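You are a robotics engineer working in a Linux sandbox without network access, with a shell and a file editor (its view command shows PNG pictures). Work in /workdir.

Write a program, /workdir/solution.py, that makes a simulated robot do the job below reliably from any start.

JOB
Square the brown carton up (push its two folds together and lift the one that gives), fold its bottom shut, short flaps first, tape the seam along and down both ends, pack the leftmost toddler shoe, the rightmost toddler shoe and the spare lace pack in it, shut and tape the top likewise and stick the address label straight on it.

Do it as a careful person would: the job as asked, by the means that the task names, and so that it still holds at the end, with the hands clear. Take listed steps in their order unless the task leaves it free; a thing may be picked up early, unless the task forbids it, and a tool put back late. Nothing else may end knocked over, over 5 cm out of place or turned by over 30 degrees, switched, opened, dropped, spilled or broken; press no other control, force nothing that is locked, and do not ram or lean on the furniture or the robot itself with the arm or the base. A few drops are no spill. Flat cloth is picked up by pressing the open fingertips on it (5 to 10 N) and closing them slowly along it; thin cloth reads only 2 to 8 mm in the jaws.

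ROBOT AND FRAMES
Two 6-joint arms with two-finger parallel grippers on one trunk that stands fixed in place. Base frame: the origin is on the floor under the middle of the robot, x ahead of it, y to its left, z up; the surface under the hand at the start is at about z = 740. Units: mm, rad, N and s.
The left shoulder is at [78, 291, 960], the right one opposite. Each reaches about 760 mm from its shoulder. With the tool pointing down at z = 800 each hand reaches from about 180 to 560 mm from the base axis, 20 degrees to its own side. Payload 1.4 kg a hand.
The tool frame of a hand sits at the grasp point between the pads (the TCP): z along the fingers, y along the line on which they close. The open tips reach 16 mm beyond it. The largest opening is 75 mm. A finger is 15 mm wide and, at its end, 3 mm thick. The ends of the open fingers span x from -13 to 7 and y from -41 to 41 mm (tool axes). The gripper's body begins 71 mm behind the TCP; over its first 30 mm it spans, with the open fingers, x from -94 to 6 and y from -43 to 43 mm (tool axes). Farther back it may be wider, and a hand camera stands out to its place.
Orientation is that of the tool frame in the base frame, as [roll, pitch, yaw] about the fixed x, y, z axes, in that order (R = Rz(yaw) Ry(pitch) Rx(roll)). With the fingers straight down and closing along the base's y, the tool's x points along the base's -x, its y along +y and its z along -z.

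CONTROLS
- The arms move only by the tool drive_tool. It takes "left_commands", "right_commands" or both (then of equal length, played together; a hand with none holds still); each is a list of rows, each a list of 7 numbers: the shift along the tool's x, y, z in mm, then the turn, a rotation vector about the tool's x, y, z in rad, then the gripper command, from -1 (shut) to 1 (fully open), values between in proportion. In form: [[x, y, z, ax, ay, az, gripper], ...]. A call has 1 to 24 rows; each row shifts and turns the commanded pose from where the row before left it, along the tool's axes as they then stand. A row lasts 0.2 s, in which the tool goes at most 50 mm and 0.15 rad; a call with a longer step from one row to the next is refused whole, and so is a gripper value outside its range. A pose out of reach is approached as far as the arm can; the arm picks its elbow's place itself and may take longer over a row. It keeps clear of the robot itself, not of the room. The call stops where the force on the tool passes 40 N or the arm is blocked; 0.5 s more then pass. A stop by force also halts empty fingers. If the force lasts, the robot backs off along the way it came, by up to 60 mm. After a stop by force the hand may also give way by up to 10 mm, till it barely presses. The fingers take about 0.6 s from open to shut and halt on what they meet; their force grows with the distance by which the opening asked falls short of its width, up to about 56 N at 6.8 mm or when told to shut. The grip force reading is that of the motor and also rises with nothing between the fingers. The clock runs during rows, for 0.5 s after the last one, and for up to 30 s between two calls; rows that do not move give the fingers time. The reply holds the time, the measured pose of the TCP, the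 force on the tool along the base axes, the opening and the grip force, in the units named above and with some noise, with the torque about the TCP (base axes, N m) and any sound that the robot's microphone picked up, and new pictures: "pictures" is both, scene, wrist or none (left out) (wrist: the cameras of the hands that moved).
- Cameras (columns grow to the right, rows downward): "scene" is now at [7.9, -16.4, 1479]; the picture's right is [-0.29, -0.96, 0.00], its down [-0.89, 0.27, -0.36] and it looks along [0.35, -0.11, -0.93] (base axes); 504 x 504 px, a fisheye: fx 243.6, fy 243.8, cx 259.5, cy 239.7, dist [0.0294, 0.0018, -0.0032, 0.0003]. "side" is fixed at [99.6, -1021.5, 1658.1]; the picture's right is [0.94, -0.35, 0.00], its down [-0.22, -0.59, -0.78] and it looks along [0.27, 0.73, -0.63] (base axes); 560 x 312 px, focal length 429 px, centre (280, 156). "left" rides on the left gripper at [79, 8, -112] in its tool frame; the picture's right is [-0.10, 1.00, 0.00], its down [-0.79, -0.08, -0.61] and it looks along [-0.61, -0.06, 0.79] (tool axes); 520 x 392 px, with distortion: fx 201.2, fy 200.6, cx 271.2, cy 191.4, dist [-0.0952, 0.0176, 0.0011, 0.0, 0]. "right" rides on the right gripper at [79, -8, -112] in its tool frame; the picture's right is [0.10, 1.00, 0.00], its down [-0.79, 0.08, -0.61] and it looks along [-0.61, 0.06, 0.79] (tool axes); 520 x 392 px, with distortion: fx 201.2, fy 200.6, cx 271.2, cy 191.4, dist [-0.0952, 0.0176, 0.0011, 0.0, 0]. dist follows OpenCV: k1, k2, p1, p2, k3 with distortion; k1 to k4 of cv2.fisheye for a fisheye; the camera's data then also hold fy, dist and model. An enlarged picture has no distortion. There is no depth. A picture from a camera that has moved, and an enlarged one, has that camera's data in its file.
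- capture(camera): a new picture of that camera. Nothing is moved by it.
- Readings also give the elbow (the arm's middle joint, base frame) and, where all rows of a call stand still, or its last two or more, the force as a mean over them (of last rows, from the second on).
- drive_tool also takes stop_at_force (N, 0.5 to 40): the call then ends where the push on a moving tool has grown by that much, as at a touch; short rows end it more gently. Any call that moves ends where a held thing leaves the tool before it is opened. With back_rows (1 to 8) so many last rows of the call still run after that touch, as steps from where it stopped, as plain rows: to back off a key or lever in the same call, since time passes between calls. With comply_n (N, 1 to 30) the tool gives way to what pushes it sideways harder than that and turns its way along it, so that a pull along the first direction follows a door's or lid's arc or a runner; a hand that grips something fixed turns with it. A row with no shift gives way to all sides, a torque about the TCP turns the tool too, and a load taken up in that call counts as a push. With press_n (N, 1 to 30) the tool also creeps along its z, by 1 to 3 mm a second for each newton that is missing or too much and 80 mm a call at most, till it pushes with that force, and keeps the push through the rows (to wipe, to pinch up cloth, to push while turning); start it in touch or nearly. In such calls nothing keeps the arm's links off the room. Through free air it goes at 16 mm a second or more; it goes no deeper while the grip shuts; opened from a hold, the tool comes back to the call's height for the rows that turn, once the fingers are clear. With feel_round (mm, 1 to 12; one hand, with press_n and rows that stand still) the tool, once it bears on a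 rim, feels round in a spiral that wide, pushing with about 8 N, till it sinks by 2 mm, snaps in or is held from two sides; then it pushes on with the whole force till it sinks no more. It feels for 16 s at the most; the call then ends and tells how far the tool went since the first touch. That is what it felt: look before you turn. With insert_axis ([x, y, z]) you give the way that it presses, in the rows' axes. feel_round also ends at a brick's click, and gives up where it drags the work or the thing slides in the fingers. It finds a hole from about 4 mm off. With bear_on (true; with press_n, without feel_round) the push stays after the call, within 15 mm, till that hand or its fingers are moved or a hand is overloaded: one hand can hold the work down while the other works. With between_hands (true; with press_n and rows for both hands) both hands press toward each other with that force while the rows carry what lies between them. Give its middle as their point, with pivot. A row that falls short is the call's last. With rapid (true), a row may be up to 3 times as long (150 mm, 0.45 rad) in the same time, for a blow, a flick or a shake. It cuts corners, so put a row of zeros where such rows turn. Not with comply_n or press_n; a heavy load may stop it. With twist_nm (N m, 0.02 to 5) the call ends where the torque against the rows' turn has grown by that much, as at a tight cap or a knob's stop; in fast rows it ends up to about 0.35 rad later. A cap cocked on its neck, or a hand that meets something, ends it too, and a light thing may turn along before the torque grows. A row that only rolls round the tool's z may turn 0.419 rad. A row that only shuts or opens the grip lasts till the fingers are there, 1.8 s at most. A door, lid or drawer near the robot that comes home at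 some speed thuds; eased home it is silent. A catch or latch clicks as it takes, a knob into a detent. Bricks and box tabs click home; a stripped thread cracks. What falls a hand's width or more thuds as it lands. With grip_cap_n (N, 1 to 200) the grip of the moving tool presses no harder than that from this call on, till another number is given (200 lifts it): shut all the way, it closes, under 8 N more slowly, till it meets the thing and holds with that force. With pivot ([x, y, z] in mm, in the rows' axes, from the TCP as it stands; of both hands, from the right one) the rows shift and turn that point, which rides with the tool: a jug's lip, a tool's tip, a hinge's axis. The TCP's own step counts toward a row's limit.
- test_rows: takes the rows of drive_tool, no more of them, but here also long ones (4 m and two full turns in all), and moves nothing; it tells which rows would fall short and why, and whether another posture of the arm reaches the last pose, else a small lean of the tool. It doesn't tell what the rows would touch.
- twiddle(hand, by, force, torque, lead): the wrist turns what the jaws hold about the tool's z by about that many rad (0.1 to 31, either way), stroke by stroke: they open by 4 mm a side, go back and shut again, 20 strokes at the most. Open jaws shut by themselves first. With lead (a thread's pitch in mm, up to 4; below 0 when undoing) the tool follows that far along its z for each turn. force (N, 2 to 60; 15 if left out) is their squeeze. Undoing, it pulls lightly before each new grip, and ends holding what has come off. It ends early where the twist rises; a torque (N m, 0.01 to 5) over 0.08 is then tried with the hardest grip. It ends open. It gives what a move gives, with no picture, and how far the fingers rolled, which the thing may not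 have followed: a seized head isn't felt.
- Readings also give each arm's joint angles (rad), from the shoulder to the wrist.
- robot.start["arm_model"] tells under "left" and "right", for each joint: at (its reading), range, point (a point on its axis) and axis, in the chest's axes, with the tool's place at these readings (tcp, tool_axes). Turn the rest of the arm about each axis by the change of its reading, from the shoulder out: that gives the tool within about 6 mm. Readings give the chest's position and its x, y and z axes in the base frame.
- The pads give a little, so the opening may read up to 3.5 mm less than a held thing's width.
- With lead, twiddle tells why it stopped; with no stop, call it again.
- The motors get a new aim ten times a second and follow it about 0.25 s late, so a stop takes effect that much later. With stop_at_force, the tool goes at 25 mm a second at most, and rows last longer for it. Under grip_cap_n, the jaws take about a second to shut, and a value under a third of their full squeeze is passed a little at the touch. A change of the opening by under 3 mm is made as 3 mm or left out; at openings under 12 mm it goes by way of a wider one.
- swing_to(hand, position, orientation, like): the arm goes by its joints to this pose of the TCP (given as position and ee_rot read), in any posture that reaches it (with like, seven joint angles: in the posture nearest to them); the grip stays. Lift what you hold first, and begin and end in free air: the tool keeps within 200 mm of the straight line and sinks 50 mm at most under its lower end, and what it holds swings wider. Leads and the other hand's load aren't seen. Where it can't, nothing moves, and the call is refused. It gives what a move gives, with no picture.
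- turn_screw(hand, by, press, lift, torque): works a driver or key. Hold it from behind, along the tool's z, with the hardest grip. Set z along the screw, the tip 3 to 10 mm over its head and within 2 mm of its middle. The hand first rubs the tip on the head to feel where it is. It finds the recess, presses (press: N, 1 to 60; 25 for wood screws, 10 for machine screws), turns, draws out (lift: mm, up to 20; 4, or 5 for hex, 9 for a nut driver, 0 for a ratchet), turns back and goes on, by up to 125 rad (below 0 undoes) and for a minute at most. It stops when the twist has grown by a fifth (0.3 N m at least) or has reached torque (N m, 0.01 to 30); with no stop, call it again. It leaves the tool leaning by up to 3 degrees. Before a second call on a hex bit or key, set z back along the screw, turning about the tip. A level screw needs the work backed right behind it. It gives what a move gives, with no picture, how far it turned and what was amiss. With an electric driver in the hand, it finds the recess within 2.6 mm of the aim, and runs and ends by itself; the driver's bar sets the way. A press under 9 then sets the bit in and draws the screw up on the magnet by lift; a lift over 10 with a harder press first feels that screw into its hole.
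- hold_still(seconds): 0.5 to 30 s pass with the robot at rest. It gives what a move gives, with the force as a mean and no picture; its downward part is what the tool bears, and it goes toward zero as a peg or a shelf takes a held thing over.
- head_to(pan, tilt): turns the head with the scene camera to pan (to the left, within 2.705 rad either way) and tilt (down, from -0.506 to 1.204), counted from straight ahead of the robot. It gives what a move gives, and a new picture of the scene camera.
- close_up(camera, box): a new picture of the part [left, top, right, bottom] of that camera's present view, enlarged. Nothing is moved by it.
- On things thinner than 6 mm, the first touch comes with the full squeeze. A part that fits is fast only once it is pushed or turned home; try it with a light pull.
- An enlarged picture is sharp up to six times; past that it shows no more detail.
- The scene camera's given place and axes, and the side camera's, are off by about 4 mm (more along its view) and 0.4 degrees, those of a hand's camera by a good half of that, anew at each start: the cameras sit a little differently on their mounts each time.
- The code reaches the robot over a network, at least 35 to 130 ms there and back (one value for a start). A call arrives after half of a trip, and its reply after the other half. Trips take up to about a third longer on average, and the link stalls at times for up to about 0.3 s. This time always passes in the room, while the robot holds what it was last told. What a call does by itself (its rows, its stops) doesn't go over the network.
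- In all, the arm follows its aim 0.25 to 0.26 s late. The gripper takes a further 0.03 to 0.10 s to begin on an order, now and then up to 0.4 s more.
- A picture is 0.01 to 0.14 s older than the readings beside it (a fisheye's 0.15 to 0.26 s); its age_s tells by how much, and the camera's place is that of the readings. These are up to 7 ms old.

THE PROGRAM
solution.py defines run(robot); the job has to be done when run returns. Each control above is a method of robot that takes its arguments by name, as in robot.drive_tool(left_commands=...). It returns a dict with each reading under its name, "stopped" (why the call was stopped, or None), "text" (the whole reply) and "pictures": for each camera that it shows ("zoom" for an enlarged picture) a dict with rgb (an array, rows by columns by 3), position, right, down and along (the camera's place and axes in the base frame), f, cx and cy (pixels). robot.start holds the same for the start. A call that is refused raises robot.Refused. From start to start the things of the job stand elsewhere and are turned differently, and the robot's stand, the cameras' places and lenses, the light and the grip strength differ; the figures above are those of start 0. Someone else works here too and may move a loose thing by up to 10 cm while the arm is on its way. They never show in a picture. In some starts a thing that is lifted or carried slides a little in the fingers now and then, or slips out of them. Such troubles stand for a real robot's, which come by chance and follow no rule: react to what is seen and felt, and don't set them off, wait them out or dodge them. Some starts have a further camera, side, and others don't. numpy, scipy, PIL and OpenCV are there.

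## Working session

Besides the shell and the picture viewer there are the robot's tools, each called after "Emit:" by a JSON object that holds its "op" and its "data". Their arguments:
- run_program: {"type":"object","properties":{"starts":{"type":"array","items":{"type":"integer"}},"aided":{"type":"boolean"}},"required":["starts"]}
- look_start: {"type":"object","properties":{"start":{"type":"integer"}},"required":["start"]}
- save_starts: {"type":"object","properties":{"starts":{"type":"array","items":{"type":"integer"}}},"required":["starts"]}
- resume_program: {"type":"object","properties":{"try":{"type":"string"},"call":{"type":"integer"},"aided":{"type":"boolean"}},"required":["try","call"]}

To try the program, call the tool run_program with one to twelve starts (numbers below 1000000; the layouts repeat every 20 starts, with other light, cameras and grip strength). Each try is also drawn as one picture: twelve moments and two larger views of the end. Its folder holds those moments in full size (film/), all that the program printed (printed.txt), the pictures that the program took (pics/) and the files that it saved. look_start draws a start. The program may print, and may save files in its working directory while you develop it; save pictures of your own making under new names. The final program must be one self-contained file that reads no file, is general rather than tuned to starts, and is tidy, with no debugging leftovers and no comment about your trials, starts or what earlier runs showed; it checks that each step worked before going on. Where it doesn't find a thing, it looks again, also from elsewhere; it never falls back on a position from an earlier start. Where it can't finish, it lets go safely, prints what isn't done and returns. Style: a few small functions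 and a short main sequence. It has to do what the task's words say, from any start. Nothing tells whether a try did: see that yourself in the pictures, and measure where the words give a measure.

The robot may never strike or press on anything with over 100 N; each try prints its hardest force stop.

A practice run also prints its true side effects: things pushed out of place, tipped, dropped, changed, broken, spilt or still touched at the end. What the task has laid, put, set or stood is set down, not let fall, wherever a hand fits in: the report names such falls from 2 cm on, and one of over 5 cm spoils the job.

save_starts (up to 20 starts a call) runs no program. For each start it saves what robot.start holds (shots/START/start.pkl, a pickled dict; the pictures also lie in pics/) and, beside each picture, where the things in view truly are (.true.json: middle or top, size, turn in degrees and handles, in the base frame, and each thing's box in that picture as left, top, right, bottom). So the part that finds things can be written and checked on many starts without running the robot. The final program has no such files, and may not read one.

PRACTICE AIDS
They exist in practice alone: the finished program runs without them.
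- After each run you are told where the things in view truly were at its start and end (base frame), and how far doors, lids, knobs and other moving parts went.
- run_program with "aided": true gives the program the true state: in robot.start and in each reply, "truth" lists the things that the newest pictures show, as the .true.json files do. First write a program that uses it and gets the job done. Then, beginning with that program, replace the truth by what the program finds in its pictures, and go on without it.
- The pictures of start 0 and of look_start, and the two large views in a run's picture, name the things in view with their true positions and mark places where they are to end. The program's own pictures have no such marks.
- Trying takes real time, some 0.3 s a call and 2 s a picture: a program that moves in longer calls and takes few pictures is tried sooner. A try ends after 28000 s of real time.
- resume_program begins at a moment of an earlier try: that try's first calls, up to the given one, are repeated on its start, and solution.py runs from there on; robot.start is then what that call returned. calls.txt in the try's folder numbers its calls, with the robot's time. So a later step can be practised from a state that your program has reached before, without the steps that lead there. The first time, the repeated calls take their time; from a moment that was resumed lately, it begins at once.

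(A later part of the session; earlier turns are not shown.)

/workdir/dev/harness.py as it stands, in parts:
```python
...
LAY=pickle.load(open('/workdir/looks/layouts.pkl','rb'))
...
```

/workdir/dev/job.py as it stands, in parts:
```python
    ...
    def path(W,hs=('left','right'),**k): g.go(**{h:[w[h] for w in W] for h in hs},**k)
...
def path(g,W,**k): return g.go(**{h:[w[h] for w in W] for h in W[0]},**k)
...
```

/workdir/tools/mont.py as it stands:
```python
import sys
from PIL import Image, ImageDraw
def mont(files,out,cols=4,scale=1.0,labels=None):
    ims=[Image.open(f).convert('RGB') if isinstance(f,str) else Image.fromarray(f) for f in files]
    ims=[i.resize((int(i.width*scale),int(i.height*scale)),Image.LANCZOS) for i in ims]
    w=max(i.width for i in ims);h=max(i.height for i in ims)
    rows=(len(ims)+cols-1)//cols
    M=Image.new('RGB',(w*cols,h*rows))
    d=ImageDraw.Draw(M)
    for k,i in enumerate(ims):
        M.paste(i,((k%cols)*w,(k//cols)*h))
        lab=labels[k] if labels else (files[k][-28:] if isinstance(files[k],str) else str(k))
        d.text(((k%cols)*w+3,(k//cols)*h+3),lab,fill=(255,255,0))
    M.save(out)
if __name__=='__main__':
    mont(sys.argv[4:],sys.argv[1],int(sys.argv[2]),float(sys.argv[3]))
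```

```bash
cd /workdir && cat sol/c_flat.py sol/d_box.py
```

```text
# ---------------------------------------------------------------- the flat carton

FOLD = 205                                   # from the flat carton's middle to either fold
FLAT = patch(-FOLD, FOLD, -136, 136)
FOLD_HANDS = np.r_[patch(-FOLD - 105, -FOLD, 0, 85), patch(FOLD, FOLD + 20, -20, 30)]


def at_rest(hand, swing=0):
    out = heading(swing)
    return Goal(SHOULDER[hand] + (175 + abs(swing)) * out + 70 * Z, tool(slant(out, 10), -out))


def rest_hands(arms, swing=-65):
    """Both hands up, and out of the head's view."""
    arms.move({h: Goal(arms[h].place() * [1, 1, 0] + Z * max(arms[h].place()[2], 930), arms[h].turn) for h in SIDE})
    arms.move({"left": at_rest("left"), "right": at_rest("right", swing)}, speed=45)


def squaring_spot(eyes, flat):
    """Where the flat carton, square to the robot, and the hands at its folds have room."""
    def cost(spot):
        rooms = (eyes.room(spot.at(FLAT)), eyes.room(spot.at(FOLD_HANDS)), spot.origin[0] - 302,
                 min(eyes.room(flat.toward(spot, part).at(FLAT)) for part in np.linspace(0.15, 1, 7)))
        return flat.apart(spot) + sum(max(0, 20 - room)**2 for room in rooms) / 2
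    return min((Frame(x, y, TABLE, -90) for x, y in grid(range(312, 401, 8), range(-330, -60, 8))), key=cost)


def slide_flat(arms, flat, end):
    """Press a fingertip of each hand on the flat carton, far apart, and take it along."""
    places = patch(-FOLD + 25, FOLD - 25, -110, 110, 10)
    places = places[np.minimum(flat.at(places), end.at(places))[:, 0] > 280]
    across = flat.toward(end, 0.5).at(places)[:, 1]

    def tips(part, up, press=0, drag=0):
        step = {}
        for hand, k in SIDE.items():
            point = places[np.argmax(k * across)] + up * Z
            way = flat.toward(end, part + 0.1).at(point) - flat.toward(end, part - 0.1).at(point)
            push = drag * way / (np.linalg.norm(way) + 1) - Z * press
            step[hand] = Goal(flat.toward(end, part).at(point), tool(slant(X, 4), -X), 0, push)
        return step
    arms.move(tips(0, 90), speed=45)
    arms.settle(tips(0, 15))
    arms.move(tips(0, 0), tips(0, 0, 5), speed=6, wait=1)
    arms.move(*[tips(part, 0, 5, 3.5) for part in np.linspace(0.2, 1, 5)], speed=10, wait=2)
    arms.move(tips(1, 0), tips(1, 30), speed=10)


def lay_out(arms, eyes):
    """Bring the flat carton to where there is room to square it up."""
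    spot = squaring_spot(eyes, eyes.flat())
    for _ in range(7):
        flat = eyes.flat()
        if flat.apart(spot) < 20 and flat.at(FLAT)[:, 0].min() > 168:
            return flat
        slide_flat(arms, flat, flat.toward(spot, 1 / np.ceil(flat.apart(spot) / 130)))
        rest_hands(arms)
    raise Trouble("the flat carton doesn't come free")


def fold_stop(flat, point, lean, push=NIL):
    """The left fingertip as a stop at the left fold."""
    return flat.goal(point, tool(slant(X, lean), -Y), 0, push, 16 * Z)


def square_up(arms, flat):
    """Push the folds together, lift the right one over its dead point and bend the creases well past square."""
    upright = tool(-Z, -Y)

    def folds(gap, up, push=0):
        return {"left": fold_stop(flat, vec(-FOLD + 7.5 - gap, 0, up - 1), 37, push * (X - Z / 4)),
                "right": flat.goal(vec(FOLD - 2 + gap, 0, up + 14), upright, 0, -push * X, NIL)}
    arms.move(folds(25, 100), speed=45)
    arms.settle(folds(25, 15))
    arms.move(folds(25, 0), folds(0, 0), folds(0, 0, 8), speed=5, wait=2)
    stop, start = flat.local(arms.left.place(16 * Z)), flat.local(arms.right.tcp)

    def corner(deg, slid):
        return start + vec(170 * (cos(deg) - 1) + slid - 5, 0, 170 * sin(deg) - 2)

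    def hold(deg, slid, push):
        return fold_stop(flat, stop + (vec(slid, 0, 6) if slid else 0), np.clip(deg - 60, 37, 52), push * X - Z * (0 if slid else 2))

    def lift(deg, slid, push, jaw=0):
        below = 14 + 0.3 * np.clip(deg - 25, 0, 30)
        point = corner(deg, slid) + vec(1 + 0.28 * below + jaw / 2, 0, 16 - below)
        return {"left": hold(deg, slid, push),
                "right": flat.goal(point, upright, jaw, -push * unit(corner(deg, 0) - stop - 13 * Z), NIL)}

    def fork(deg, push, slid=70, out=0, drag=0):
        turn = tool(slant(X, deg / 2 - 90), -Y)
        depth = 25 * cos(deg / 2) / sin(deg / 2) - 16 - out
        return {"right": flat.goal(corner(deg, slid) + turn[:, 2] * depth, turn, 50, turn[:, 2] * push - X * drag, NIL)}
    arms.move(*[lift(deg, 0, push) for deg, push in ((3, 25), (8, 25), (15, 15), (25, 8), (40, 5), (60, 3), (80, 2))], speed=6)
    arms.move(lift(80, 1, 1), lift(80, 70, 1), lift(90, 70, 1, 25), lift(100, 70, 1, 50), speed=10, wait=1)
    leaning = tool(slant(X, -40), -Y)
    arms.move({"right": flat.goal(corner(100, 70) + vec(6, 0, 6), leaning, 50, NIL, vec(0, 25, 16))}, speed=8, wait=1)
    arms.move(*[{**fork(deg, 2), "left": hold(deg, 70, 2)} for deg in (100, 113)], speed=8, wait=1)
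    arms.shift(12, left=flat.turn @ vec(-130, 0, 200))
    slid = 70 - np.clip(-258 - flat.origin[1], 0, 80)
    arms.move(fork(125, 3), fork(135, 3), fork(143, 3), speed=8, wait=10)
    arms.move(fork(136, 2, slid, drag=min(2, (70 - slid) / 10)), speed=8, wait=2)
    arms.move(*[fork(deg, 0, slid, out) for deg, out in ((130, 0), (115, 0), (100, 5), (90, 15), (90, 60))], speed=8)


# ---------------------------------------------------------------- turning the carton
# A carton's frame is at the middle of its walls, with x along the seam toward the right hand.

ON_FLAPS, ON_BOTTOM = TABLE + 136, TABLE + 54.5
TOP = 54.5
STATIONS = [(430, -180, -48), (445, -140, -45), (410, -210, -51), (455, -105, -41), (390, -235, -55),
            (375, -255, -58), (415, -150, -48)]       # where both arms reach all round the carton, best first


def station(eyes, z):
    """Where the carton has room to be folded and taped."""
    def room(spot):
        return min(eyes.room(spot.at(patch(-124, 124, -89, 89))) - 25, eyes.room(spot.at(patch(-200, 215, -40, 40))), 25)
    return max((Frame(x, y, z, deg) for x, y, deg in STATIONS), key=room)


def pivot(axis, push=0, gap=0):
    """Both fingertips on the end walls, on the frame's x axis: the carton can swing about it."""
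    lean = spin(X, np.interp(axis.origin[2], [790, 900], [3, 30]))
    return {hand: axis.goal(vec(-k * (125.5 + gap), 0, 0), lean @ tool(slant(k * X, 50), -Y), 0,
                            push * vec(k, 0, 0.11), 16 * Z) for hand, k in SIDE.items()}


def take_by_ends(arms, axis, push):
    arms.move(pivot(Frame(*axis.origin[:2], max(945, axis.origin[2]), axis.deg), gap=40), speed=45)
    arms.settle(pivot(axis, gap=22))
    arms.move(pivot(axis), pivot(axis, push), speed=6, wait=2)


def let_go_of_ends(arms, axis):
    arms.move(pivot(axis), pivot(axis, gap=35), speed=8)
    arms.move(pivot(Frame(*axis.origin[:2], 970, axis.deg), gap=55))


def stand_up(arms, tube, spot):
    """Take the lying carton by its upper bottom flap, turn its bottom up and stand it on the spot."""
    def hold(frame, tipped, flare, up, back=0, jaw=0):
        tip, inward = spin(X, -tipped), vec(0, cos(flare), -sin(flare))
        fingers = inward * cos(58) + X * sin(58)
        height = TABLE + 136 * sin(tipped) + 88 * cos(tipped) + up
        return {"left": Frame(*frame.origin[:2], height, frame.deg).goal(
            tip @ (vec(-28, -113, 86) - fingers * back), tip @ tool(fingers, inward), jaw, NIL, NIL)}
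    arms.move(hold(tube, 0, 35, 55, 70, 62), speed=45)
    arms.settle(hold(tube, 0, 35, -18, 70, 62))
    spy("before")
    arms.move(hold(tube, 0, 35, 2, -3, 62), speed=8, trim=3)
    spy("at")
    arms.move(hold(tube, 0, 35, 14), speed=8, wait=3)
    print("pinch", arms.left.opening)
    spy("shut")
    arms.left.load = NIL, 1.1
    clear = tube.moved(0, 25, 0)
    arms.move(*[hold(clear, tipped, 8, 22) for tipped in (18, 30)], speed=15)
    spy("up")
    arms.move(*[hold(clear.toward(spot, part), tipped, 8, 22)
                for tipped, part in ((45, 0), (60, 0.1), (75, 0.3), (90, 0.6), (90, 1))], speed=15)
    spy("over")
    arms.left.load = NIL, 0
    arms.move(hold(spot, 90, 6, -6), speed=6, wait=1)
    spy("down")
    arms.grip("left", 62)
    arms.move(hold(spot, 90, 6, 100, jaw=62), speed=15)
    spy("off")


# ---------------------------------------------------------------- flaps

def on_flap(side, deg, out, along=0, off=0):
    """A point on an upper flap that is folded in by deg, and the flap's outward normal."""
    short = abs(side[0])
    hinge = side * (120 if short else 85) + Z * (46.6 if short else 51)
    normal = side * cos(deg) + Z * sin(deg)
    return hinge + (Z * cos(deg) - side * sin(deg)) * out + np.cross(Z, side) * along + normal * off, normal


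def aslant(along, across, camera):
    """A tool that points down, by so many degrees along the seam and across it."""
    return tool(vec(sin(along) / cos(along), sin(across) / cos(across), -1), heading(camera))


def short_folders(deg):
    lean = [np.interp(deg, [0, 90, 130, 158], knots) for knots in
            ([42, 40, 28, 15], [5, -12, -20, -8], [28, 24, 22, 12], [-75, -62, -52, -55])]
    return {"left": (-X, aslant(lean[0], 0, 180), 0), "right": (X, aslant(*lean[1:]), 0)}


def long_folders(_):
    return {"left": (Y, aslant(50, -45, -170), 0), "right": (-Y, aslant(0, 45, -90), 66)}


def folding(box, folders, deg, force=0, up=0):
    step = {}
    for hand, (side, turn, jaw) in folders(deg).items():
        point, normal = on_flap(side, deg, 66, off=6.5)
        step[hand] = box.goal(point + up * Z, turn, jaw, -normal * force * np.clip(deg / 12, 0, 1))
    return step


def fold_pair(arms, box, folders, stops, force):
    """Fold two facing flaps at once, so that the pushes cancel, and let them spring back."""
    arms.move(folding(box, folders, -28, up=60), speed=45)
    arms.settle(folding(box, folders, -24))
    for last, deg in zip([-24] + stops, stops):
        arms.move(*[folding(box, folders, d, force(d)) for d in ((last + deg) / 2, deg)], speed=10, trim=8)
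        spy(deg)
    arms.move(*[folding(box, folders, deg) for deg in range(stops[-1] - 20, 20, -20)], speed=15)
    arms.shift(30, left=55 * Z, right=55 * Z)


def pinch(box, up=-6, jaw=None, push=NIL):
    """The right hand at the right flap."""
    turn = tool(slant(Y, 35), -Y)
    return {"right": box.goal(on_flap(X, 0, 72, off=1.75)[0] - turn[:, 2] * up, turn, jaw, push, NIL)}


def lead(arms, box, spot):
    """Take the open carton by its right flap and slide it to a spot."""
    arms.move(pinch(box, 80, 60), speed=45)
    arms.settle(pinch(box, 50))
    arms.move(pinch(box), speed=12, wait=1, trim=3)
    if not 0.5 < arms.grip("right", 0) < 8:
        print("pinch", arms.right.opening)
    arms.move(*[pinch(box.toward(spot, part)) for part in np.linspace(0.2, 1, 5)], speed=10, wait=1)


def let_go_of_flap(arms, box):
    arms.grip("right", 50)
    arms.move(pinch(box, 70), speed=15)


def wedge_square(arms, box, spot):
    """With the right flap held, draw the walls square and fold the left flap in, where it keeps them so."""
    def fold(frame, deg, force, up=0):
        point, normal = on_flap(-X, deg, 70, -25, 3.5)
        return {"left": frame.goal(point + up * Z, tool(slant(X, 24), Y), 40, -normal * force, vec(-3, -20, 16)),
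                **pinch(spot, push=normal * force * [1, 1, 0])}
    arms.move(fold(box, -15, 0, 70), speed=45)
    arms.settle({"left": fold(box, -15, 0, 35)["left"]})
    arms.move(fold(box, -15, 0), fold(box, 0, 0), fold(box, 10, 2), fold(spot, 14, 2), fold(spot, 30, 3),
              fold(spot, 52, 4), speed=8)
    spy("wedge")
    arms.move(fold(spot, 30, 0), fold(spot, 10, 0), fold(spot, 10, 0, 50), speed=15)


def shove(arms, box, spot):
    """Slide the folded carton to a spot between two fingertips on its end walls."""
    def ends(frame, gap=0, push=0, up=0):
        turns = {"left": tool(slant(X, 30), Y), "right": tool(slant(Y, 30), -Y)}
        return {hand: frame.goal(vec(-k * (127 + gap), 0, 22 + up), turns[hand], 0, k * push * X) for hand, k in SIDE.items()}
    arms.move(ends(box, 25, 0, 110), speed=45)
    arms.settle(ends(box, 20))
    arms.move(ends(box), *[ends(box.toward(spot, part), 0, 5) for part in np.linspace(0, 1, 6)], speed=10, wait=1)
    arms.move(ends(spot), ends(spot, 20), ends(spot, 25, 0, 110), speed=15)


def straddle(box, up, press=0):
    """The left hand's open fingertips on both long flaps."""
    return {"left": box.goal(vec(-65, 0, TOP + up), tool(slant(X, 28 + up / 8), -X), 72, -press * Z, vec(4, 0, 16))}


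def hold_shut(arms, box):
    arms.move(straddle(box, 95), speed=40)
    arms.settle(straddle(box, 70))
    for up, press in ((45, 2), (30, 8), (12, 14), (0, 18), (0, 20)):
        arms.move(straddle(box, up, press), speed=6, trim=5)


def spy(tag):
    pass
```

```bash
cd /workdir && cat sol/e_tape.py dev/harness.py dev/exp067.py; cat solution.py
```

```text
# ---------------------------------------------------------------- taping
# The gun's frame is at its middle as it lies on its side, with x from the handle to the roller.

ROLLER, HANDLE, GUN_WEIGHT = vec(141, -50, 0), vec(-50, -17.5, -4), (vec(25, 0, 0), 5.5)
GUN_GRASP = tool(slant(X, 5), X)


def in_hand(point):
    return (point - HANDLE) @ GUN_GRASP


def at_gun(gun, up, jaw=None):
    return {"right": gun.goal(HANDLE + up * Z, GUN_GRASP, jaw, NIL, NIL)}


def take_gun(arms, gun):
    arms.move(at_gun(gun, 170, 55), speed=45)
    arms.settle(at_gun(gun, 50))
    arms.settle(at_gun(gun, 0), speed=10)
    if not 16 < arms.grip("right", 0) < 28:
        print("gun width", arms.right.opening)
    arms.right.load = in_hand(GUN_WEIGHT[0]), GUN_WEIGHT[1]
    arms.move(at_gun(gun, 10), at_gun(gun, 170), speed=12)


def put_gun_back(arms, gun):
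    arms.move(at_gun(gun, 170), speed=25)
    arms.settle(at_gun(gun, 30), speed=15)
    arms.move(at_gun(gun, 2), speed=6, trim=2)
    arms.right.load = NIL, 0
    arms.move(at_gun(gun, 0), speed=5, wait=1)
    arms.grip("right", 55)
    arms.move(at_gun(gun, 50), at_gun(gun, 170), speed=20)


class Roller:
    """Guides the gun's roller in the carton's frame: by place along a face, by force into it."""

    def __init__(self, arms, box):
        self.arms, self.box, self.at = arms, box, in_hand(ROLLER)
        self.x, self.z, self.force = 0, 0, NIL

    def goal(self, x, z, pitch, push=NIL, y=0):
        nose = vec(cos(pitch), 0, -sin(pitch))
        return {"right": self.box.goal(vec(x, y, z), np.c_[nose, np.cross(-Y, nose), -Y] @ GUN_GRASP, 0, push, self.at)}

    def go(self, x, z, pitch, push_x=None, push_z=None, speed=6):
        """Where no push is given, the force that the last step lacked is added."""
        push = vec(self.force[0] if push_x is None else push_x, self.force[1], self.force[2] if push_z is None else push_z)
        self.arms.move(self.goal(x, z, pitch, push), speed=speed)
        self.force = push + self.arms.right.strain() @ self.box.turn
        self.x, y, self.z = self.box.local(self.arms.right.place(self.at))
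        print("  %d %d %d > %d %d %d F" % (x, z, pitch, self.x, y, self.z), *self.force.round(1), self.arms.heard.split("\n")[0], truly(self))

    def correct(self, x, z):
        """Take the roller to be at (x, z), as felt from the carton's faces."""
        self.at = self.at + self.box.turn @ vec(x - self.x, 0, z - self.z) @ self.arms.right.turn
        self.x, self.z = x, z


def side_hold(box, up, press=0):
    """The left fingertip on the back flap, out of the gun's way."""
    return {"left": box.goal(vec(-75, 64, TOP + 3 + up), aslant(36, -46, -170), 0, -press * Z)}


def tape_first_end(roller):
    """Press the tape on the right end wall, roll up it and over the edge."""
    roller.go(168, -12, 92, 0, 0, speed=15)
    roller.go(146, -12, 92, -1.5)
    for push in (-3, -5.5):
        roller.go(roller.x, -12, 92, push)
    wall = roller.x
    for z in (4, 20, 32):
        roller.go(wall, z, 92, -5.5)
    for z in range(38, 100, 5):
        roller.go(wall, z, 92, -2.2)
        if roller.x < wall - 12:
            break
    else:
        raise Trouble("the roller doesn't come over the carton's edge")
    roller.go(wall - 17, roller.z + 2, 92, 0)
    roller.go(wall - 17, roller.z, 92, 0, -1.5)
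    roller.go(wall - 17, roller.z - 3, 92, None, -7)
    roller.go(wall - 40, roller.z, 92, None, -7)
    roller.correct(roller.x + 135 - wall, 65)


def roll_to(roller, x):
    roller.go(x, roller.z, np.interp(x, [-100, -20, 60, 100], [26, 60, 88, 92]), None, -7)


def tape_far_end(roller):
    """Roll on till the roller drops over the edge, then down the left end wall, and tip the blade into the tape."""
    top = roller.z
    for x in range(-104, -180, -7):
        roll_to(roller, x)
        if roller.z < top - 12:
            break
    roller.go(roller.x - 6, top - 24, 26, 0, 0)
    roller.go(roller.x, top - 27, 26)
    roller.go(roller.x, top - 27, 26, 2)
    for down in (27, 40, 53, 66, 78):
        roller.go(roller.x, top - down, 26, 5.5)
        if roller.force[2] < -9:
            raise Trouble("the gun catches on the carton's edge")
    spy("far")
    for pitch in range(38, 80, 7):
        roller.go(roller.x, top - down, pitch, 5)
        if "snap" in roller.arms.heard:
            break
    roller.go(roller.x - 20, top - down, pitch, 0, 0)
    roller.go(roller.x - 10, top + 25, pitch, 0, 0, speed=15)


def tape_seam(arms, box):
    roller = Roller(arms, box)
    arms.move(roller.goal(175, 110, 92), speed=25)
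    tape_first_end(roller)
    for x in (80, 60):
        roll_to(roller, x)
    arms.move(straddle(box, 35), speed=10)
    arms.move(side_hold(box, 35))
    arms.settle(side_hold(box, 10))
    arms.move(side_hold(box, 0), side_hold(box, 0, 15), speed=6, trim=3)
    for x in (40, 15, -10, -35, -60, -80, -95):
        roll_to(roller, x)
    tape_far_end(roller)
    arms.move(roller.goal(60, 120, 85), speed=25)
    arms.move(side_hold(box, 0), side_hold(box, 60), speed=15)
"dev only: loads sol/*.py into one namespace, adds checkpoints and truth eyes"
import sys,glob,pickle,json,os,types
sys.path.insert(0,'/workdir/dev'); sys.path.insert(0,'/workdir/tools')
import numpy as np
np.set_printoptions(precision=1,suppress=True,linewidth=200)
S=types.ModuleType('S'); sys.modules['S']=S
for f in sorted(glob.glob('/workdir/sol/*.py')): exec(compile(open(f).read(),f,'exec'),S.__dict__)
from S import *
import cv2
LAY=pickle.load(open('/workdir/looks/layouts.pkl','rb'))
def things(k):
    L=LAY[k]; fl=Frame(*L['flat'][0][:2],740,L['flat'][0][2]); R=[('shoe',s,(54,143,63)) for s in L['shoes']]+[('pack',L['pack'][0],(75,45,28))]
    R+=[('gun',L['gun'][0] if L['gun'] else (*fl.at(vec(365,177,0))[:2],fl.deg+180),(307,125,58))]
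    l=L['label'][0]; R+=[('feeder',(*(vec(*l[:2],0)+27*heading(l[2]+90))[:2],l[2]),(120,118,75))]
    lf=[o for o in L['other'] if 'leaflet' in o[0]]
    if lf: R+=[('leaflet',lf[0][1],(420,193,265))]
    elif k in(0,2,4,5,7,8,11,17): R+=[('leaflet',(*fl.at(vec(0,429,0))[:2],fl.deg),(420,193,265))]
    return R
class Tap:
    "counts calls, keeps checkpoints"
    def __init__(s,robot): s.r=robot; s.start=robot.start; s.Refused=robot.Refused; s.n=0; s.last=robot.start; s.truth=robot.start.get('truth')
    def __getattr__(s,name):
        def f(**k):
            r=getattr(s.r,name)(**k); s.n+=1
            if 'left_position' in r: s.last=r
            if 'truth' in r: s.truth=r['truth']
            if name=='drive_tool':
                x=[l for l in r['text'].split('\n') if l and not l.startswith(('time','left_','right_','chest','head pan','left joints','right joints'))]
                if x and x!=['heard: rip']: print('   !',s.n,' '.join(x)[:150])
            return r
        return f
def slack(hand, goal):
    q = inverse(hand, goal.point - goal.turn @ goal.at, goal.turn)
    return min((q - LOW).min(), (HIGH - q).min())
def key(r): return np.r_[r['time'],r['left_position'],r['right_position']]
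class Dev:
    def __init__(s,robot,Eyes=None):
        s.tap=Tap(robot); s.arms=Arms(s.tap); s.eyes=(Eyes or TruthEyes)(s.arms); s.v={}
        if robot.start['time']>0:
            for f in sorted(glob.glob('/workdir/runs/*/ck_*.pkl'),key=os.path.getmtime)[::-1]:
                with open(f,'rb') as h:
                    k=pickle.load(h); d=key(robot.start)-k
                    if -.1<d[0]<9 and abs(d[1:]).max()<3:
                        s.tap.n,s.arms.left,s.arms.right,e,s.v=pickle.load(h); s.eyes.__dict__.update(e); print('resumed',f[9:]); break
            else: raise SystemExit('no checkpoint')
    def mark(s,name):
        with open(f'ck_{name}.pkl','wb') as h:
            pickle.dump(key(s.tap.last),h); pickle.dump((s.tap.n,s.arms.left,s.arms.right,{k:v for k,v in s.eyes.__dict__.items() if k!='arms'},s.v),h)
        print('== %s: call %d'%(name,s.tap.n))
    def show(s,tag=''):
        print('  ',tag,*['| %s miss%s w%.0f'%(h[0],s.arms[h].miss().round().astype(int),s.arms[h].opening) for h in SIDE])
    def zoom(s,cam,P,half):
        from cam import Cam
        if cam=='side' and 'side' not in s.tap.start['pictures']: cam='scene'
        c=Cam(s.tap.start['pictures'][cam] if cam in s.tap.start['pictures'] and cam=='side' else s.tap.capture(camera=cam)['pictures'][cam])
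        u,v=c.project(np.array(P,float)); H,W=c.rgb.shape[:2]; a=half;b=half*H/W
        u=np.clip(u,a,W-a);v=np.clip(v,b,H-b)
        return s.tap.close_up(camera=cam,box=[int(x) for x in(u-a,v-b,u+a,v+b)])
def show(F): return '(%.0f,%.0f,%.0f,%.0f)'%(*F.origin,F.deg)
class TruthEyes:
    def __init__(s,arms): s.arms=arms; s.k=None
    def layout(s,k):
        s.k=k; m=np.ones((300,400),'uint8')
        for n,p,sz in things(k):
            P=Frame(*p[:2],0,p[2]).at(np.array([(i*sz[0]/2,j*sz[1]/2,0) for i,j in((1,1),(1,-1),(-1,-1),(-1,1))]))
            if n=='gun': P=Frame(*p[:2],0,p[2]).at(np.c_[[(-153,-30),(-153,-5),(-20,-5),(-10,45),(35,63),(80,45),(95,0),(135,-20),(153,-45),(150,-62),(90,-62),(-20,-32)],np.zeros(12)])
            cv2.fillPoly(m,[((P[:,1::-1]+[1000,200])/4).round().astype('int32')],0)
        s.map=4*(cv2.distanceTransform(m,cv2.DIST_L2,5)-cv2.distanceTransform(1-m,cv2.DIST_L2,5))
    def room(s,P): i=((P[...,:2]+[200,1000])/4).round().astype(int); return s.map[i[...,0],i[...,1]].min(-1)
    def truth(s):
        T=[]
        for cam in('scene','side'):
            try: T+=s.arms.robot.capture(camera=cam)['truth']
            except s.arms.robot.Refused: pass
        s.T=T; return {t['name']:t for t in T}
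    def survey(s):
        s.arms.call('head_to',pan=0,tilt=1.1); f=s.flat()
        s.layout(int(np.argmin([f.apart(Frame(*L['flat'][0][:2],740,L['flat'][0][2])) for L in LAY])))
    def flat(s):
        T=s.truth(); w=T.get('brown carton right wall'); k=-120
        if not w: w=T['brown carton left wall']; k=120
        a=np.cross(Z,w['axis']); a*=-np.sign(a[1]); f=Frame(*(vec(*w['centre'])+k*a)[:2],740,bearing(a)); print('   flat',show(f)); return f
    def carton(s,guess=None):
        T=s.truth(); P={k:vec(*T[n]['centre']) for k,n in dict(l='brown carton left wall',r='brown carton right wall',b='brown carton back wall',f='brown carton').items() if n in T}
        if not(('l' in P and 'r' in P) or ('b' in P and 'f' in P and len(P)>2)): print('   box hidden',list(P)); return guess
        c=(P['l']+P['r'])/2 if 'l' in P and 'r' in P else (P['b']+P['f'])/2
        a=unit(P['r']-c if 'r' in P else c-P['l']); F=Frame(*c,bearing(a))
        s.now={''.join(w[0] for w in n.split()[2:]):t['now'] for n,t in sorted(T.items()) if 'now' in t and 'carton' in n}
        print('   box',show(F),' '.join('%s=%.0f'%kv for kv in s.now.items() if abs(kv[1])>1.5 and kv[0] not in('bw','rw'))); return F
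def truly(r):
    T={t['name']:t for t in r.arms.robot.capture(camera='scene').get('truth',[])}; g=T.get('red tape gun')
    if not g: return ''
    c,h=vec(*g['centre']),vec(*g['handles'][0]); A=r.arms.right; G=A.turn@GUN_GRASP.T; u=unit(h-c); v=unit(np.cross(G[:,2],u)); u0=unit(vec(-93.3,-17.4,0)); p=c+u*(ROLLER@u0)+v*(ROLLER@np.cross(Z,u0))
    e=np.degrees(np.cross(G@u0,u))@G
    return '| true %d %d %d dh %d %d %d rot %.1f %.1f'%(*r.box.local(p).round(),*((h-A.place(in_hand(vec(-93.3,-17.4,0))))@G).round(),e[1],e[2])
S.truly=lambda r:''
import sys; sys.path.insert(0,'/workdir/dev')
from harness import *
def run(robot):
    d=Dev(robot); arms,eyes=d.arms,d.eyes
    box=Frame(383,-220,876,-57)
    S.print=lambda *a,**k:None
    def far(roller):
        top = roller.z
        for x in range(-104, -180, -7):
            roll_to(roller, x)
            if roller.z < top - 12: break
        roller.go(roller.x - 6, top - 24, 26, 0, 0)
        d.v=dict(top=top,r={k:v for k,v in roller.__dict__.items() if k!='arms'}); d.mark('edge')
        del S.print; S.truly=truly
        roller.box=box.moved(0,-15,0); roller.force=NIL
        roller.go(roller.x, top - 27, 26)
        roller.go(roller.x, top - 27, 26, 2)
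        for down in (27, 40, 53, 66, 78):
            roller.go(roller.x, top - down, 26, 5.5)
            if down==40: d.tap.close_up(camera='left',box=[150,0,350,150]); print('lean',lean('right',arms.right.goal))
        d.zoom('scene',box.origin+50*Z,70)
        for pitch in range(38, 70, 7):
            roller.go(roller.x, top - down, pitch, 5)
            if "snap" in roller.arms.heard: break
        roller.go(roller.x-10, top - down, 30, 0,0)
        d.zoom('scene',box.origin+50*Z,70)
        raise SystemExit
    S.tape_far_end=far
    tape_seam(arms,box)
import sys; sys.path.insert(0,'/workdir/dev')
def run(robot):
    print(robot.start['time'],robot.start['right_position'])
    for t in robot.capture(camera='scene')['truth']:
        if 'gun' in t['name']: print(t)
```

```bash
cd /workdir && cat dev/mock.py tools/pv.py dev/cam.py; cat > /tmp/t.py <<'E'
import sys; sys.path.insert(0,'/workdir/dev')
from harness import *
for k,L in enumerate(LAY):
    print(k,'flat',np.round(L['flat'][0]).astype(int),'shoes',[tuple(int(v) for v in s) for s in L['shoes']],'pack',np.round(L['pack'][0]).astype(int),'label',np.round(L['label'][0]).astype(int))
E
python /tmp/t.py
```

```text
"ideal robot: records every Goal passed to Arm.aim and checks sphere clearances"
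from harness import *
import col
NEED=np.full(64,30.); NEED[55:60]=(40,45,65,65,55)
class Refused(Exception): pass
class Mock:
    Refused=Refused
    def __init__(s):
        s.P={h:(vec(295,157*k,1000),HANGING.copy()) for h,k in SIDE.items()}; s.jaw={h:75. for h in SIDE}; s.n=0; s.rows=0; s.log=[]; s.start=s.reply()
    def reply(s):
        r=dict(time=0,text='',stopped=None,pictures={})
        for h,(p,R) in s.P.items(): r.update({h+'_position':p.tolist(),h+'_ee_rot':Rotation.from_matrix(R).as_euler('xyz').tolist(),h+'_grip_width':s.jaw[h]})
        return r
    def head_to(s,**k): return s.reply()
    def drive_tool(s,pictures=None,**k):
        s.n+=1; C={h:k[h+'_commands'] for h in SIDE if h+'_commands' in k}; n=len(next(iter(C.values()))); s.rows+=n
        for i in range(n):
            for h,c in C.items():
                r=np.array(c[i]); p,R=s.P[h]; assert np.linalg.norm(r[:3])<=50 and np.linalg.norm(r[3:6])<=.15 and abs(r[6])<=1,r
                s.P[h]=(p+R@r[:3],R@Rotation.from_rotvec(r[3:6]).as_matrix()); s.jaw[h]=(r[6]+1)*37.5
            s.log.append((s.n,dict(s.P),dict(s.jaw)))
        return s.reply()
def balls(h,p,R,o):
    B=col.balls(o); P=p+B[:,:3]@R.T; J=forward(h,inverse(h,p,R))[2]; t=np.linspace(0,1,6)[:,None]
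    return np.r_[P,J[1]+(J[2]-J[1])*t,J[2]+(J[3]-J[2])*t,[(J[3]+J[4])/2]],np.r_[B[:,3],[42]*6,[40]*6,35]
def stiff():
    "goals land exactly"
    S.STIFFNESS[:]=1e9; S.FRICTION[:]=0; Arm.learn=lambda *a,**k:None
def report(m,boxes=(),tag='',quiet=False):
    W={}
    def low(k,v,n):
        if v<W.get(k,(999,))[0]: W[k]=(v,n)
    for n,P,J in m.log:
        B={h:balls(h,*P[h],J[h]) for h in SIDE}; L=B['left']
        low('hands',col.apart((L[0],L[1]+NEED[-len(L[1]):]),B['right']),n)
        for h in SIDE:
            q=inverse(h,*P[h]); low('q'+h[0],100*min((q-LOW).min(),(HIGH-q).min()),n)
            low('mast',col.apart(B[h],col.MAST)-35,n); low('plate',col.gap((B[h][0][:-13],B[h][1][:-13]),col.PLATE),n)
            for name,p,sz in boxes: low(name,col.gap(B[h],(vec(*p[:2],740+sz[2]/2),spin(Z,p[2]),np.array(sz)/2)),n)
    if not quiet: print(tag,' '.join('%s %d@%d'%(k,*v) for k,v in W.items() if v[0]<25),'| calls',m.n,'rows',m.rows)
    m.log=[]; return W
def gunballs(p,R):
    G=R@GUN_GRASP.T; return col.gun_spheres(p+R@in_hand(ROLLER),G)
def wedge(Sp,p):
    "gap to the leaning leaflet"
    L=Frame(*p[:2],740,p[2]).local(Sp[0]); n=unit(vec(0,-265,150)); d=np.maximum.reduce([(L-vec(0,-96,0))@n,abs(L[:,0])-210,L[:,2]-265]); return (d-Sp[1]).min()
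def report(m,boxes=(),tag='',gun=False,box=None,lim=20):
    W={}
    def low(k,v,n):
        if v<W.get(k,(999,))[0]: W[k]=(v,n-m.log[0][0])
    for n,P,J in m.log:
        B={h:balls(h,*P[h],J[h]) for h in SIDE}; L=B['left']
        low('hands',col.apart((L[0],L[1]+NEED[-len(L[1]):]),B['right']),n)
        for h in SIDE: q=inverse(h,*P[h]); low('q'+h[0],100*min((q-LOW).min(),(HIGH-q).min())+13.5,n)
        if gun: B['gun']=gunballs(*P['right']); low('gun-left',col.apart(L,B['gun']),n); low('gun-table',(B['gun'][0][:,2]-B['gun'][1]).min()-740,n)
        for h,Sp in B.items():
            low('mast',col.apart(Sp,col.MAST)-35,n); low('plate',col.gap(Sp if h=='gun' else (Sp[0][:-13],Sp[1][:-13]),col.PLATE),n)
            for name,p,sz in boxes: low(h[0]+'-'+name,wedge(Sp,p) if name=='leaflet' else col.gap(Sp,(vec(*p[:2],740+sz[2]/2),spin(Z,p[2]),np.array(sz)/2)),n)
    print(tag,' '.join('%s %d@%d'%(k,*v) for k,v in W.items() if v[0]<lim))
    m.log=[]; return W
# pv.py [run-prefix|last] cols scale [slice a:b:c] [pattern]
import sys,glob,os
sys.path.insert(0,'/workdir/tools')
from mont import mont
if os.path.exists('/workdir/v/a.png'): os.remove('/workdir/v/a.png')
run=sys.argv[1]
d=sorted(glob.glob('/workdir/runs/*'))[-1] if run=='last' else sorted(glob.glob('/workdir/runs/'+run+'*'))[-1]
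pat=sys.argv[5] if len(sys.argv)>5 else 'pics/*'
fs=[f for f in sorted(glob.glob(d+'/'+pat+'.png')) if '/000_' not in f]
if len(sys.argv)>4:
    a=sys.argv[4]
    if ':' in a: fs=fs[slice(*[int(x) if x else None for x in a.split(':')])]
    else: fs=[fs[int(i)] for i in a.split(',')]
print(d,len(fs))
mont(fs,'/workdir/v/a.png',int(sys.argv[2]),float(sys.argv[3]),[os.path.basename(f)[:-4] for f in fs])

from PIL import Image
Image.open('/workdir/v/a.png').convert('RGB').point(lambda v:int(255*(v/255)**.65)).save('/workdir/v/a.png')
import numpy as np, cv2, json
from PIL import Image
class Cam:
    def __init__(s,p):
        s.rgb=p['rgb']; s.pos=np.array(p['position'],float)
        U,_,V=np.linalg.svd(np.c_[p['right'],p['down'],p['along']]); s.R=U@V
        s.f=np.array([p['f'],p.get('fy',p['f'])]); s.c=np.array([p['cx'],p['cy']]); s.model=p.get('model'); s.dist=np.array(p.get('dist',[0,0,0,0,0]),float)
    def project(s,P):
        Q=(np.asarray(P,float)-s.pos)@s.R
        if s.model=='fisheye':
            r=np.hypot(Q[...,0],Q[...,1])+1e-9; t=np.arctan2(r,Q[...,2]); k=s.dist; t2=t*t
            d=t*(1+t2*(k[0]+t2*(k[1]+t2*(k[2]+t2*k[3]))))
            return Q[...,:2]*(d/r)[...,None]*s.f+s.c
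        z=np.maximum(Q[...,2],1e-3); x=Q[...,0]/z;y=Q[...,1]/z; r2=x*x+y*y;k=s.dist
        g=1+r2*(k[0]+r2*(k[1]+r2*k[4]))
        return np.stack([x*g+2*k[2]*x*y+k[3]*(r2+2*x*x),y*g+k[2]*(r2+2*y*y)+2*k[3]*x*y],-1)*s.f+s.c
    def ray(s,uv):
        uv=np.asarray(uv,float); n=((uv-s.c)/s.f).reshape(-1,1,2)
        if s.model=='fisheye':
            d=np.linalg.norm(n[:,0],axis=1)+1e-12;t=d.copy();k=s.dist
            for _ in range(8): t2=t*t; t=d/(1+t2*(k[0]+t2*(k[1]+t2*(k[2]+t2*k[3]))))
            v=np.c_[n[:,0]*(np.sin(t)/d)[:,None],np.cos(t)]
        else:
            m=cv2.undistortPointsIter(n,np.eye(3),s.dist,None,None,(3,30,1e-9))[:,0]; v=np.c_[m,np.ones(len(m))]; v/=np.linalg.norm(v,axis=1)[:,None]
        return (v@s.R.T).reshape(uv.shape[:-1]+(3,))
    def onz(s,uv,z):
        d=s.ray(uv); return s.pos+d*((z-s.pos[2])/d[...,2])[...,None]
    def top(s,z,x0,x1,y0,y1,res=2.):
        X,Y=np.meshgrid(np.arange(x1,x0,-res),np.arange(y1,y0,-res),indexing='ij')
        uv=s.project(np.stack([X,Y,np.full_like(X,z)],-1)).astype(np.float32)
        return cv2.remap(s.rgb,uv[...,0],uv[...,1],cv2.INTER_CUBIC)
def load(f):
    f=f[:-4] if f.endswith('.png') else f
    p=json.load(open(f+'.json')); p['rgb']=np.array(Image.open(f+'.png').convert('RGB')); return Cam(p)
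0 flat [ 283 -161 -126] shoes [(511, 138, -123), (458, 65, -129)] pack [656 110 -42] label [ 611    4 -126]
1 flat [ 403 -198 -148] shoes [(593, 121, -120), (548, 36, -142)] pack [519 246 -28] label [ 738   28 -142]
2 flat [ 222 -242 -143] shoes [(526, -23, -140), (455, -77, -146)] pack [412 104  46] label [ 584 -180 -143]
3 flat [ 387 -127 -102] shoes [(570, 231, -128), (501, 129, -113)] pack [434 261 -31] label [ 673   30 -102]
4 flat [ 311 -192 -145] shoes [(625, 13, -142), (551, -38, -148)] pack [563 138 -80] label [ 675 -147 -145]
5 flat [ 248 -277 -139] shoes [(539, -40, -136), (471, -98, -142)] pack [561  63 -48] label [ 605 -194 -139]
6 flat [ 306 -215 -107] shoes [(585, 53, -135), (472, 11, -118)] pack [477 171  84] label [ 614 -145  -96]
7 flat [ 319 -197 -135] shoes [(590, 62, -132), (527, -2, -138)] pack [679  78 140] label [ 669  -86 -135]
8 flat [ 280 -268 -149] shoes [(606, -82, -146), (529, -128, -152)] pack [454  -3 -85] label [ 647 -244 -149]
9 flat [ 284 -135 -142] shoes [(691, -25, -150), (583, -84, -173)] pack [ 580   84 -132] label [ 711 -232 -180]
10 flat [ 357  -88 -102] shoes [(574, 270, -112), (498, 157, -126)] pack [ 444  300 -126] label [ 642   90 -144]
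11 flat [ 296 -233 -147] shoes [(616, -38, -144), (541, -87, -150)] pack [ 526   75 -131] label [ 661 -199 -147]
12 flat [ 427 -199 -149] shoes [(754, 61, -154), (647, -16, -147)] pack [623 146 -81] label [ 765 -127 -135]
13 flat [418 -59 -75] shoes [(363, 347, -113), (344, 223, -93)] pack [221 252  59] label [562 134 -97]
14 flat [ 386 -109  -96] shoes [(419, 314, -83), (484, 159, -104)] pack [309 202 -87] label [638 111 -89]
15 flat [ 337 -126 -110] shoes [(592, 221, -146), (578, 85, -137)] pack [460 154 -67] label [ 691  -72 -101]
16 flat [ 374 -184 -109] shoes [(535, 156, -134), (468, 67, -128)] pack [369 140  39] label [ 669  -21 -131]
17 flat [ 450 -133 -103] shoes [(548, 229, -100), (527, 142, -106)] pack [ 382  179 -106] label [ 692  143 -103]
18 flat [384 -72 -80] shoes [(492, 310, -106), (450, 218, -104)] pack [360 388 -94] label [ 642  225 -120]
19 flat [ 437 -128 -120] shoes [(498, 277, -106), (561, 121, -113)] pack [ 371  143 -107] label [729  63 -98]
```

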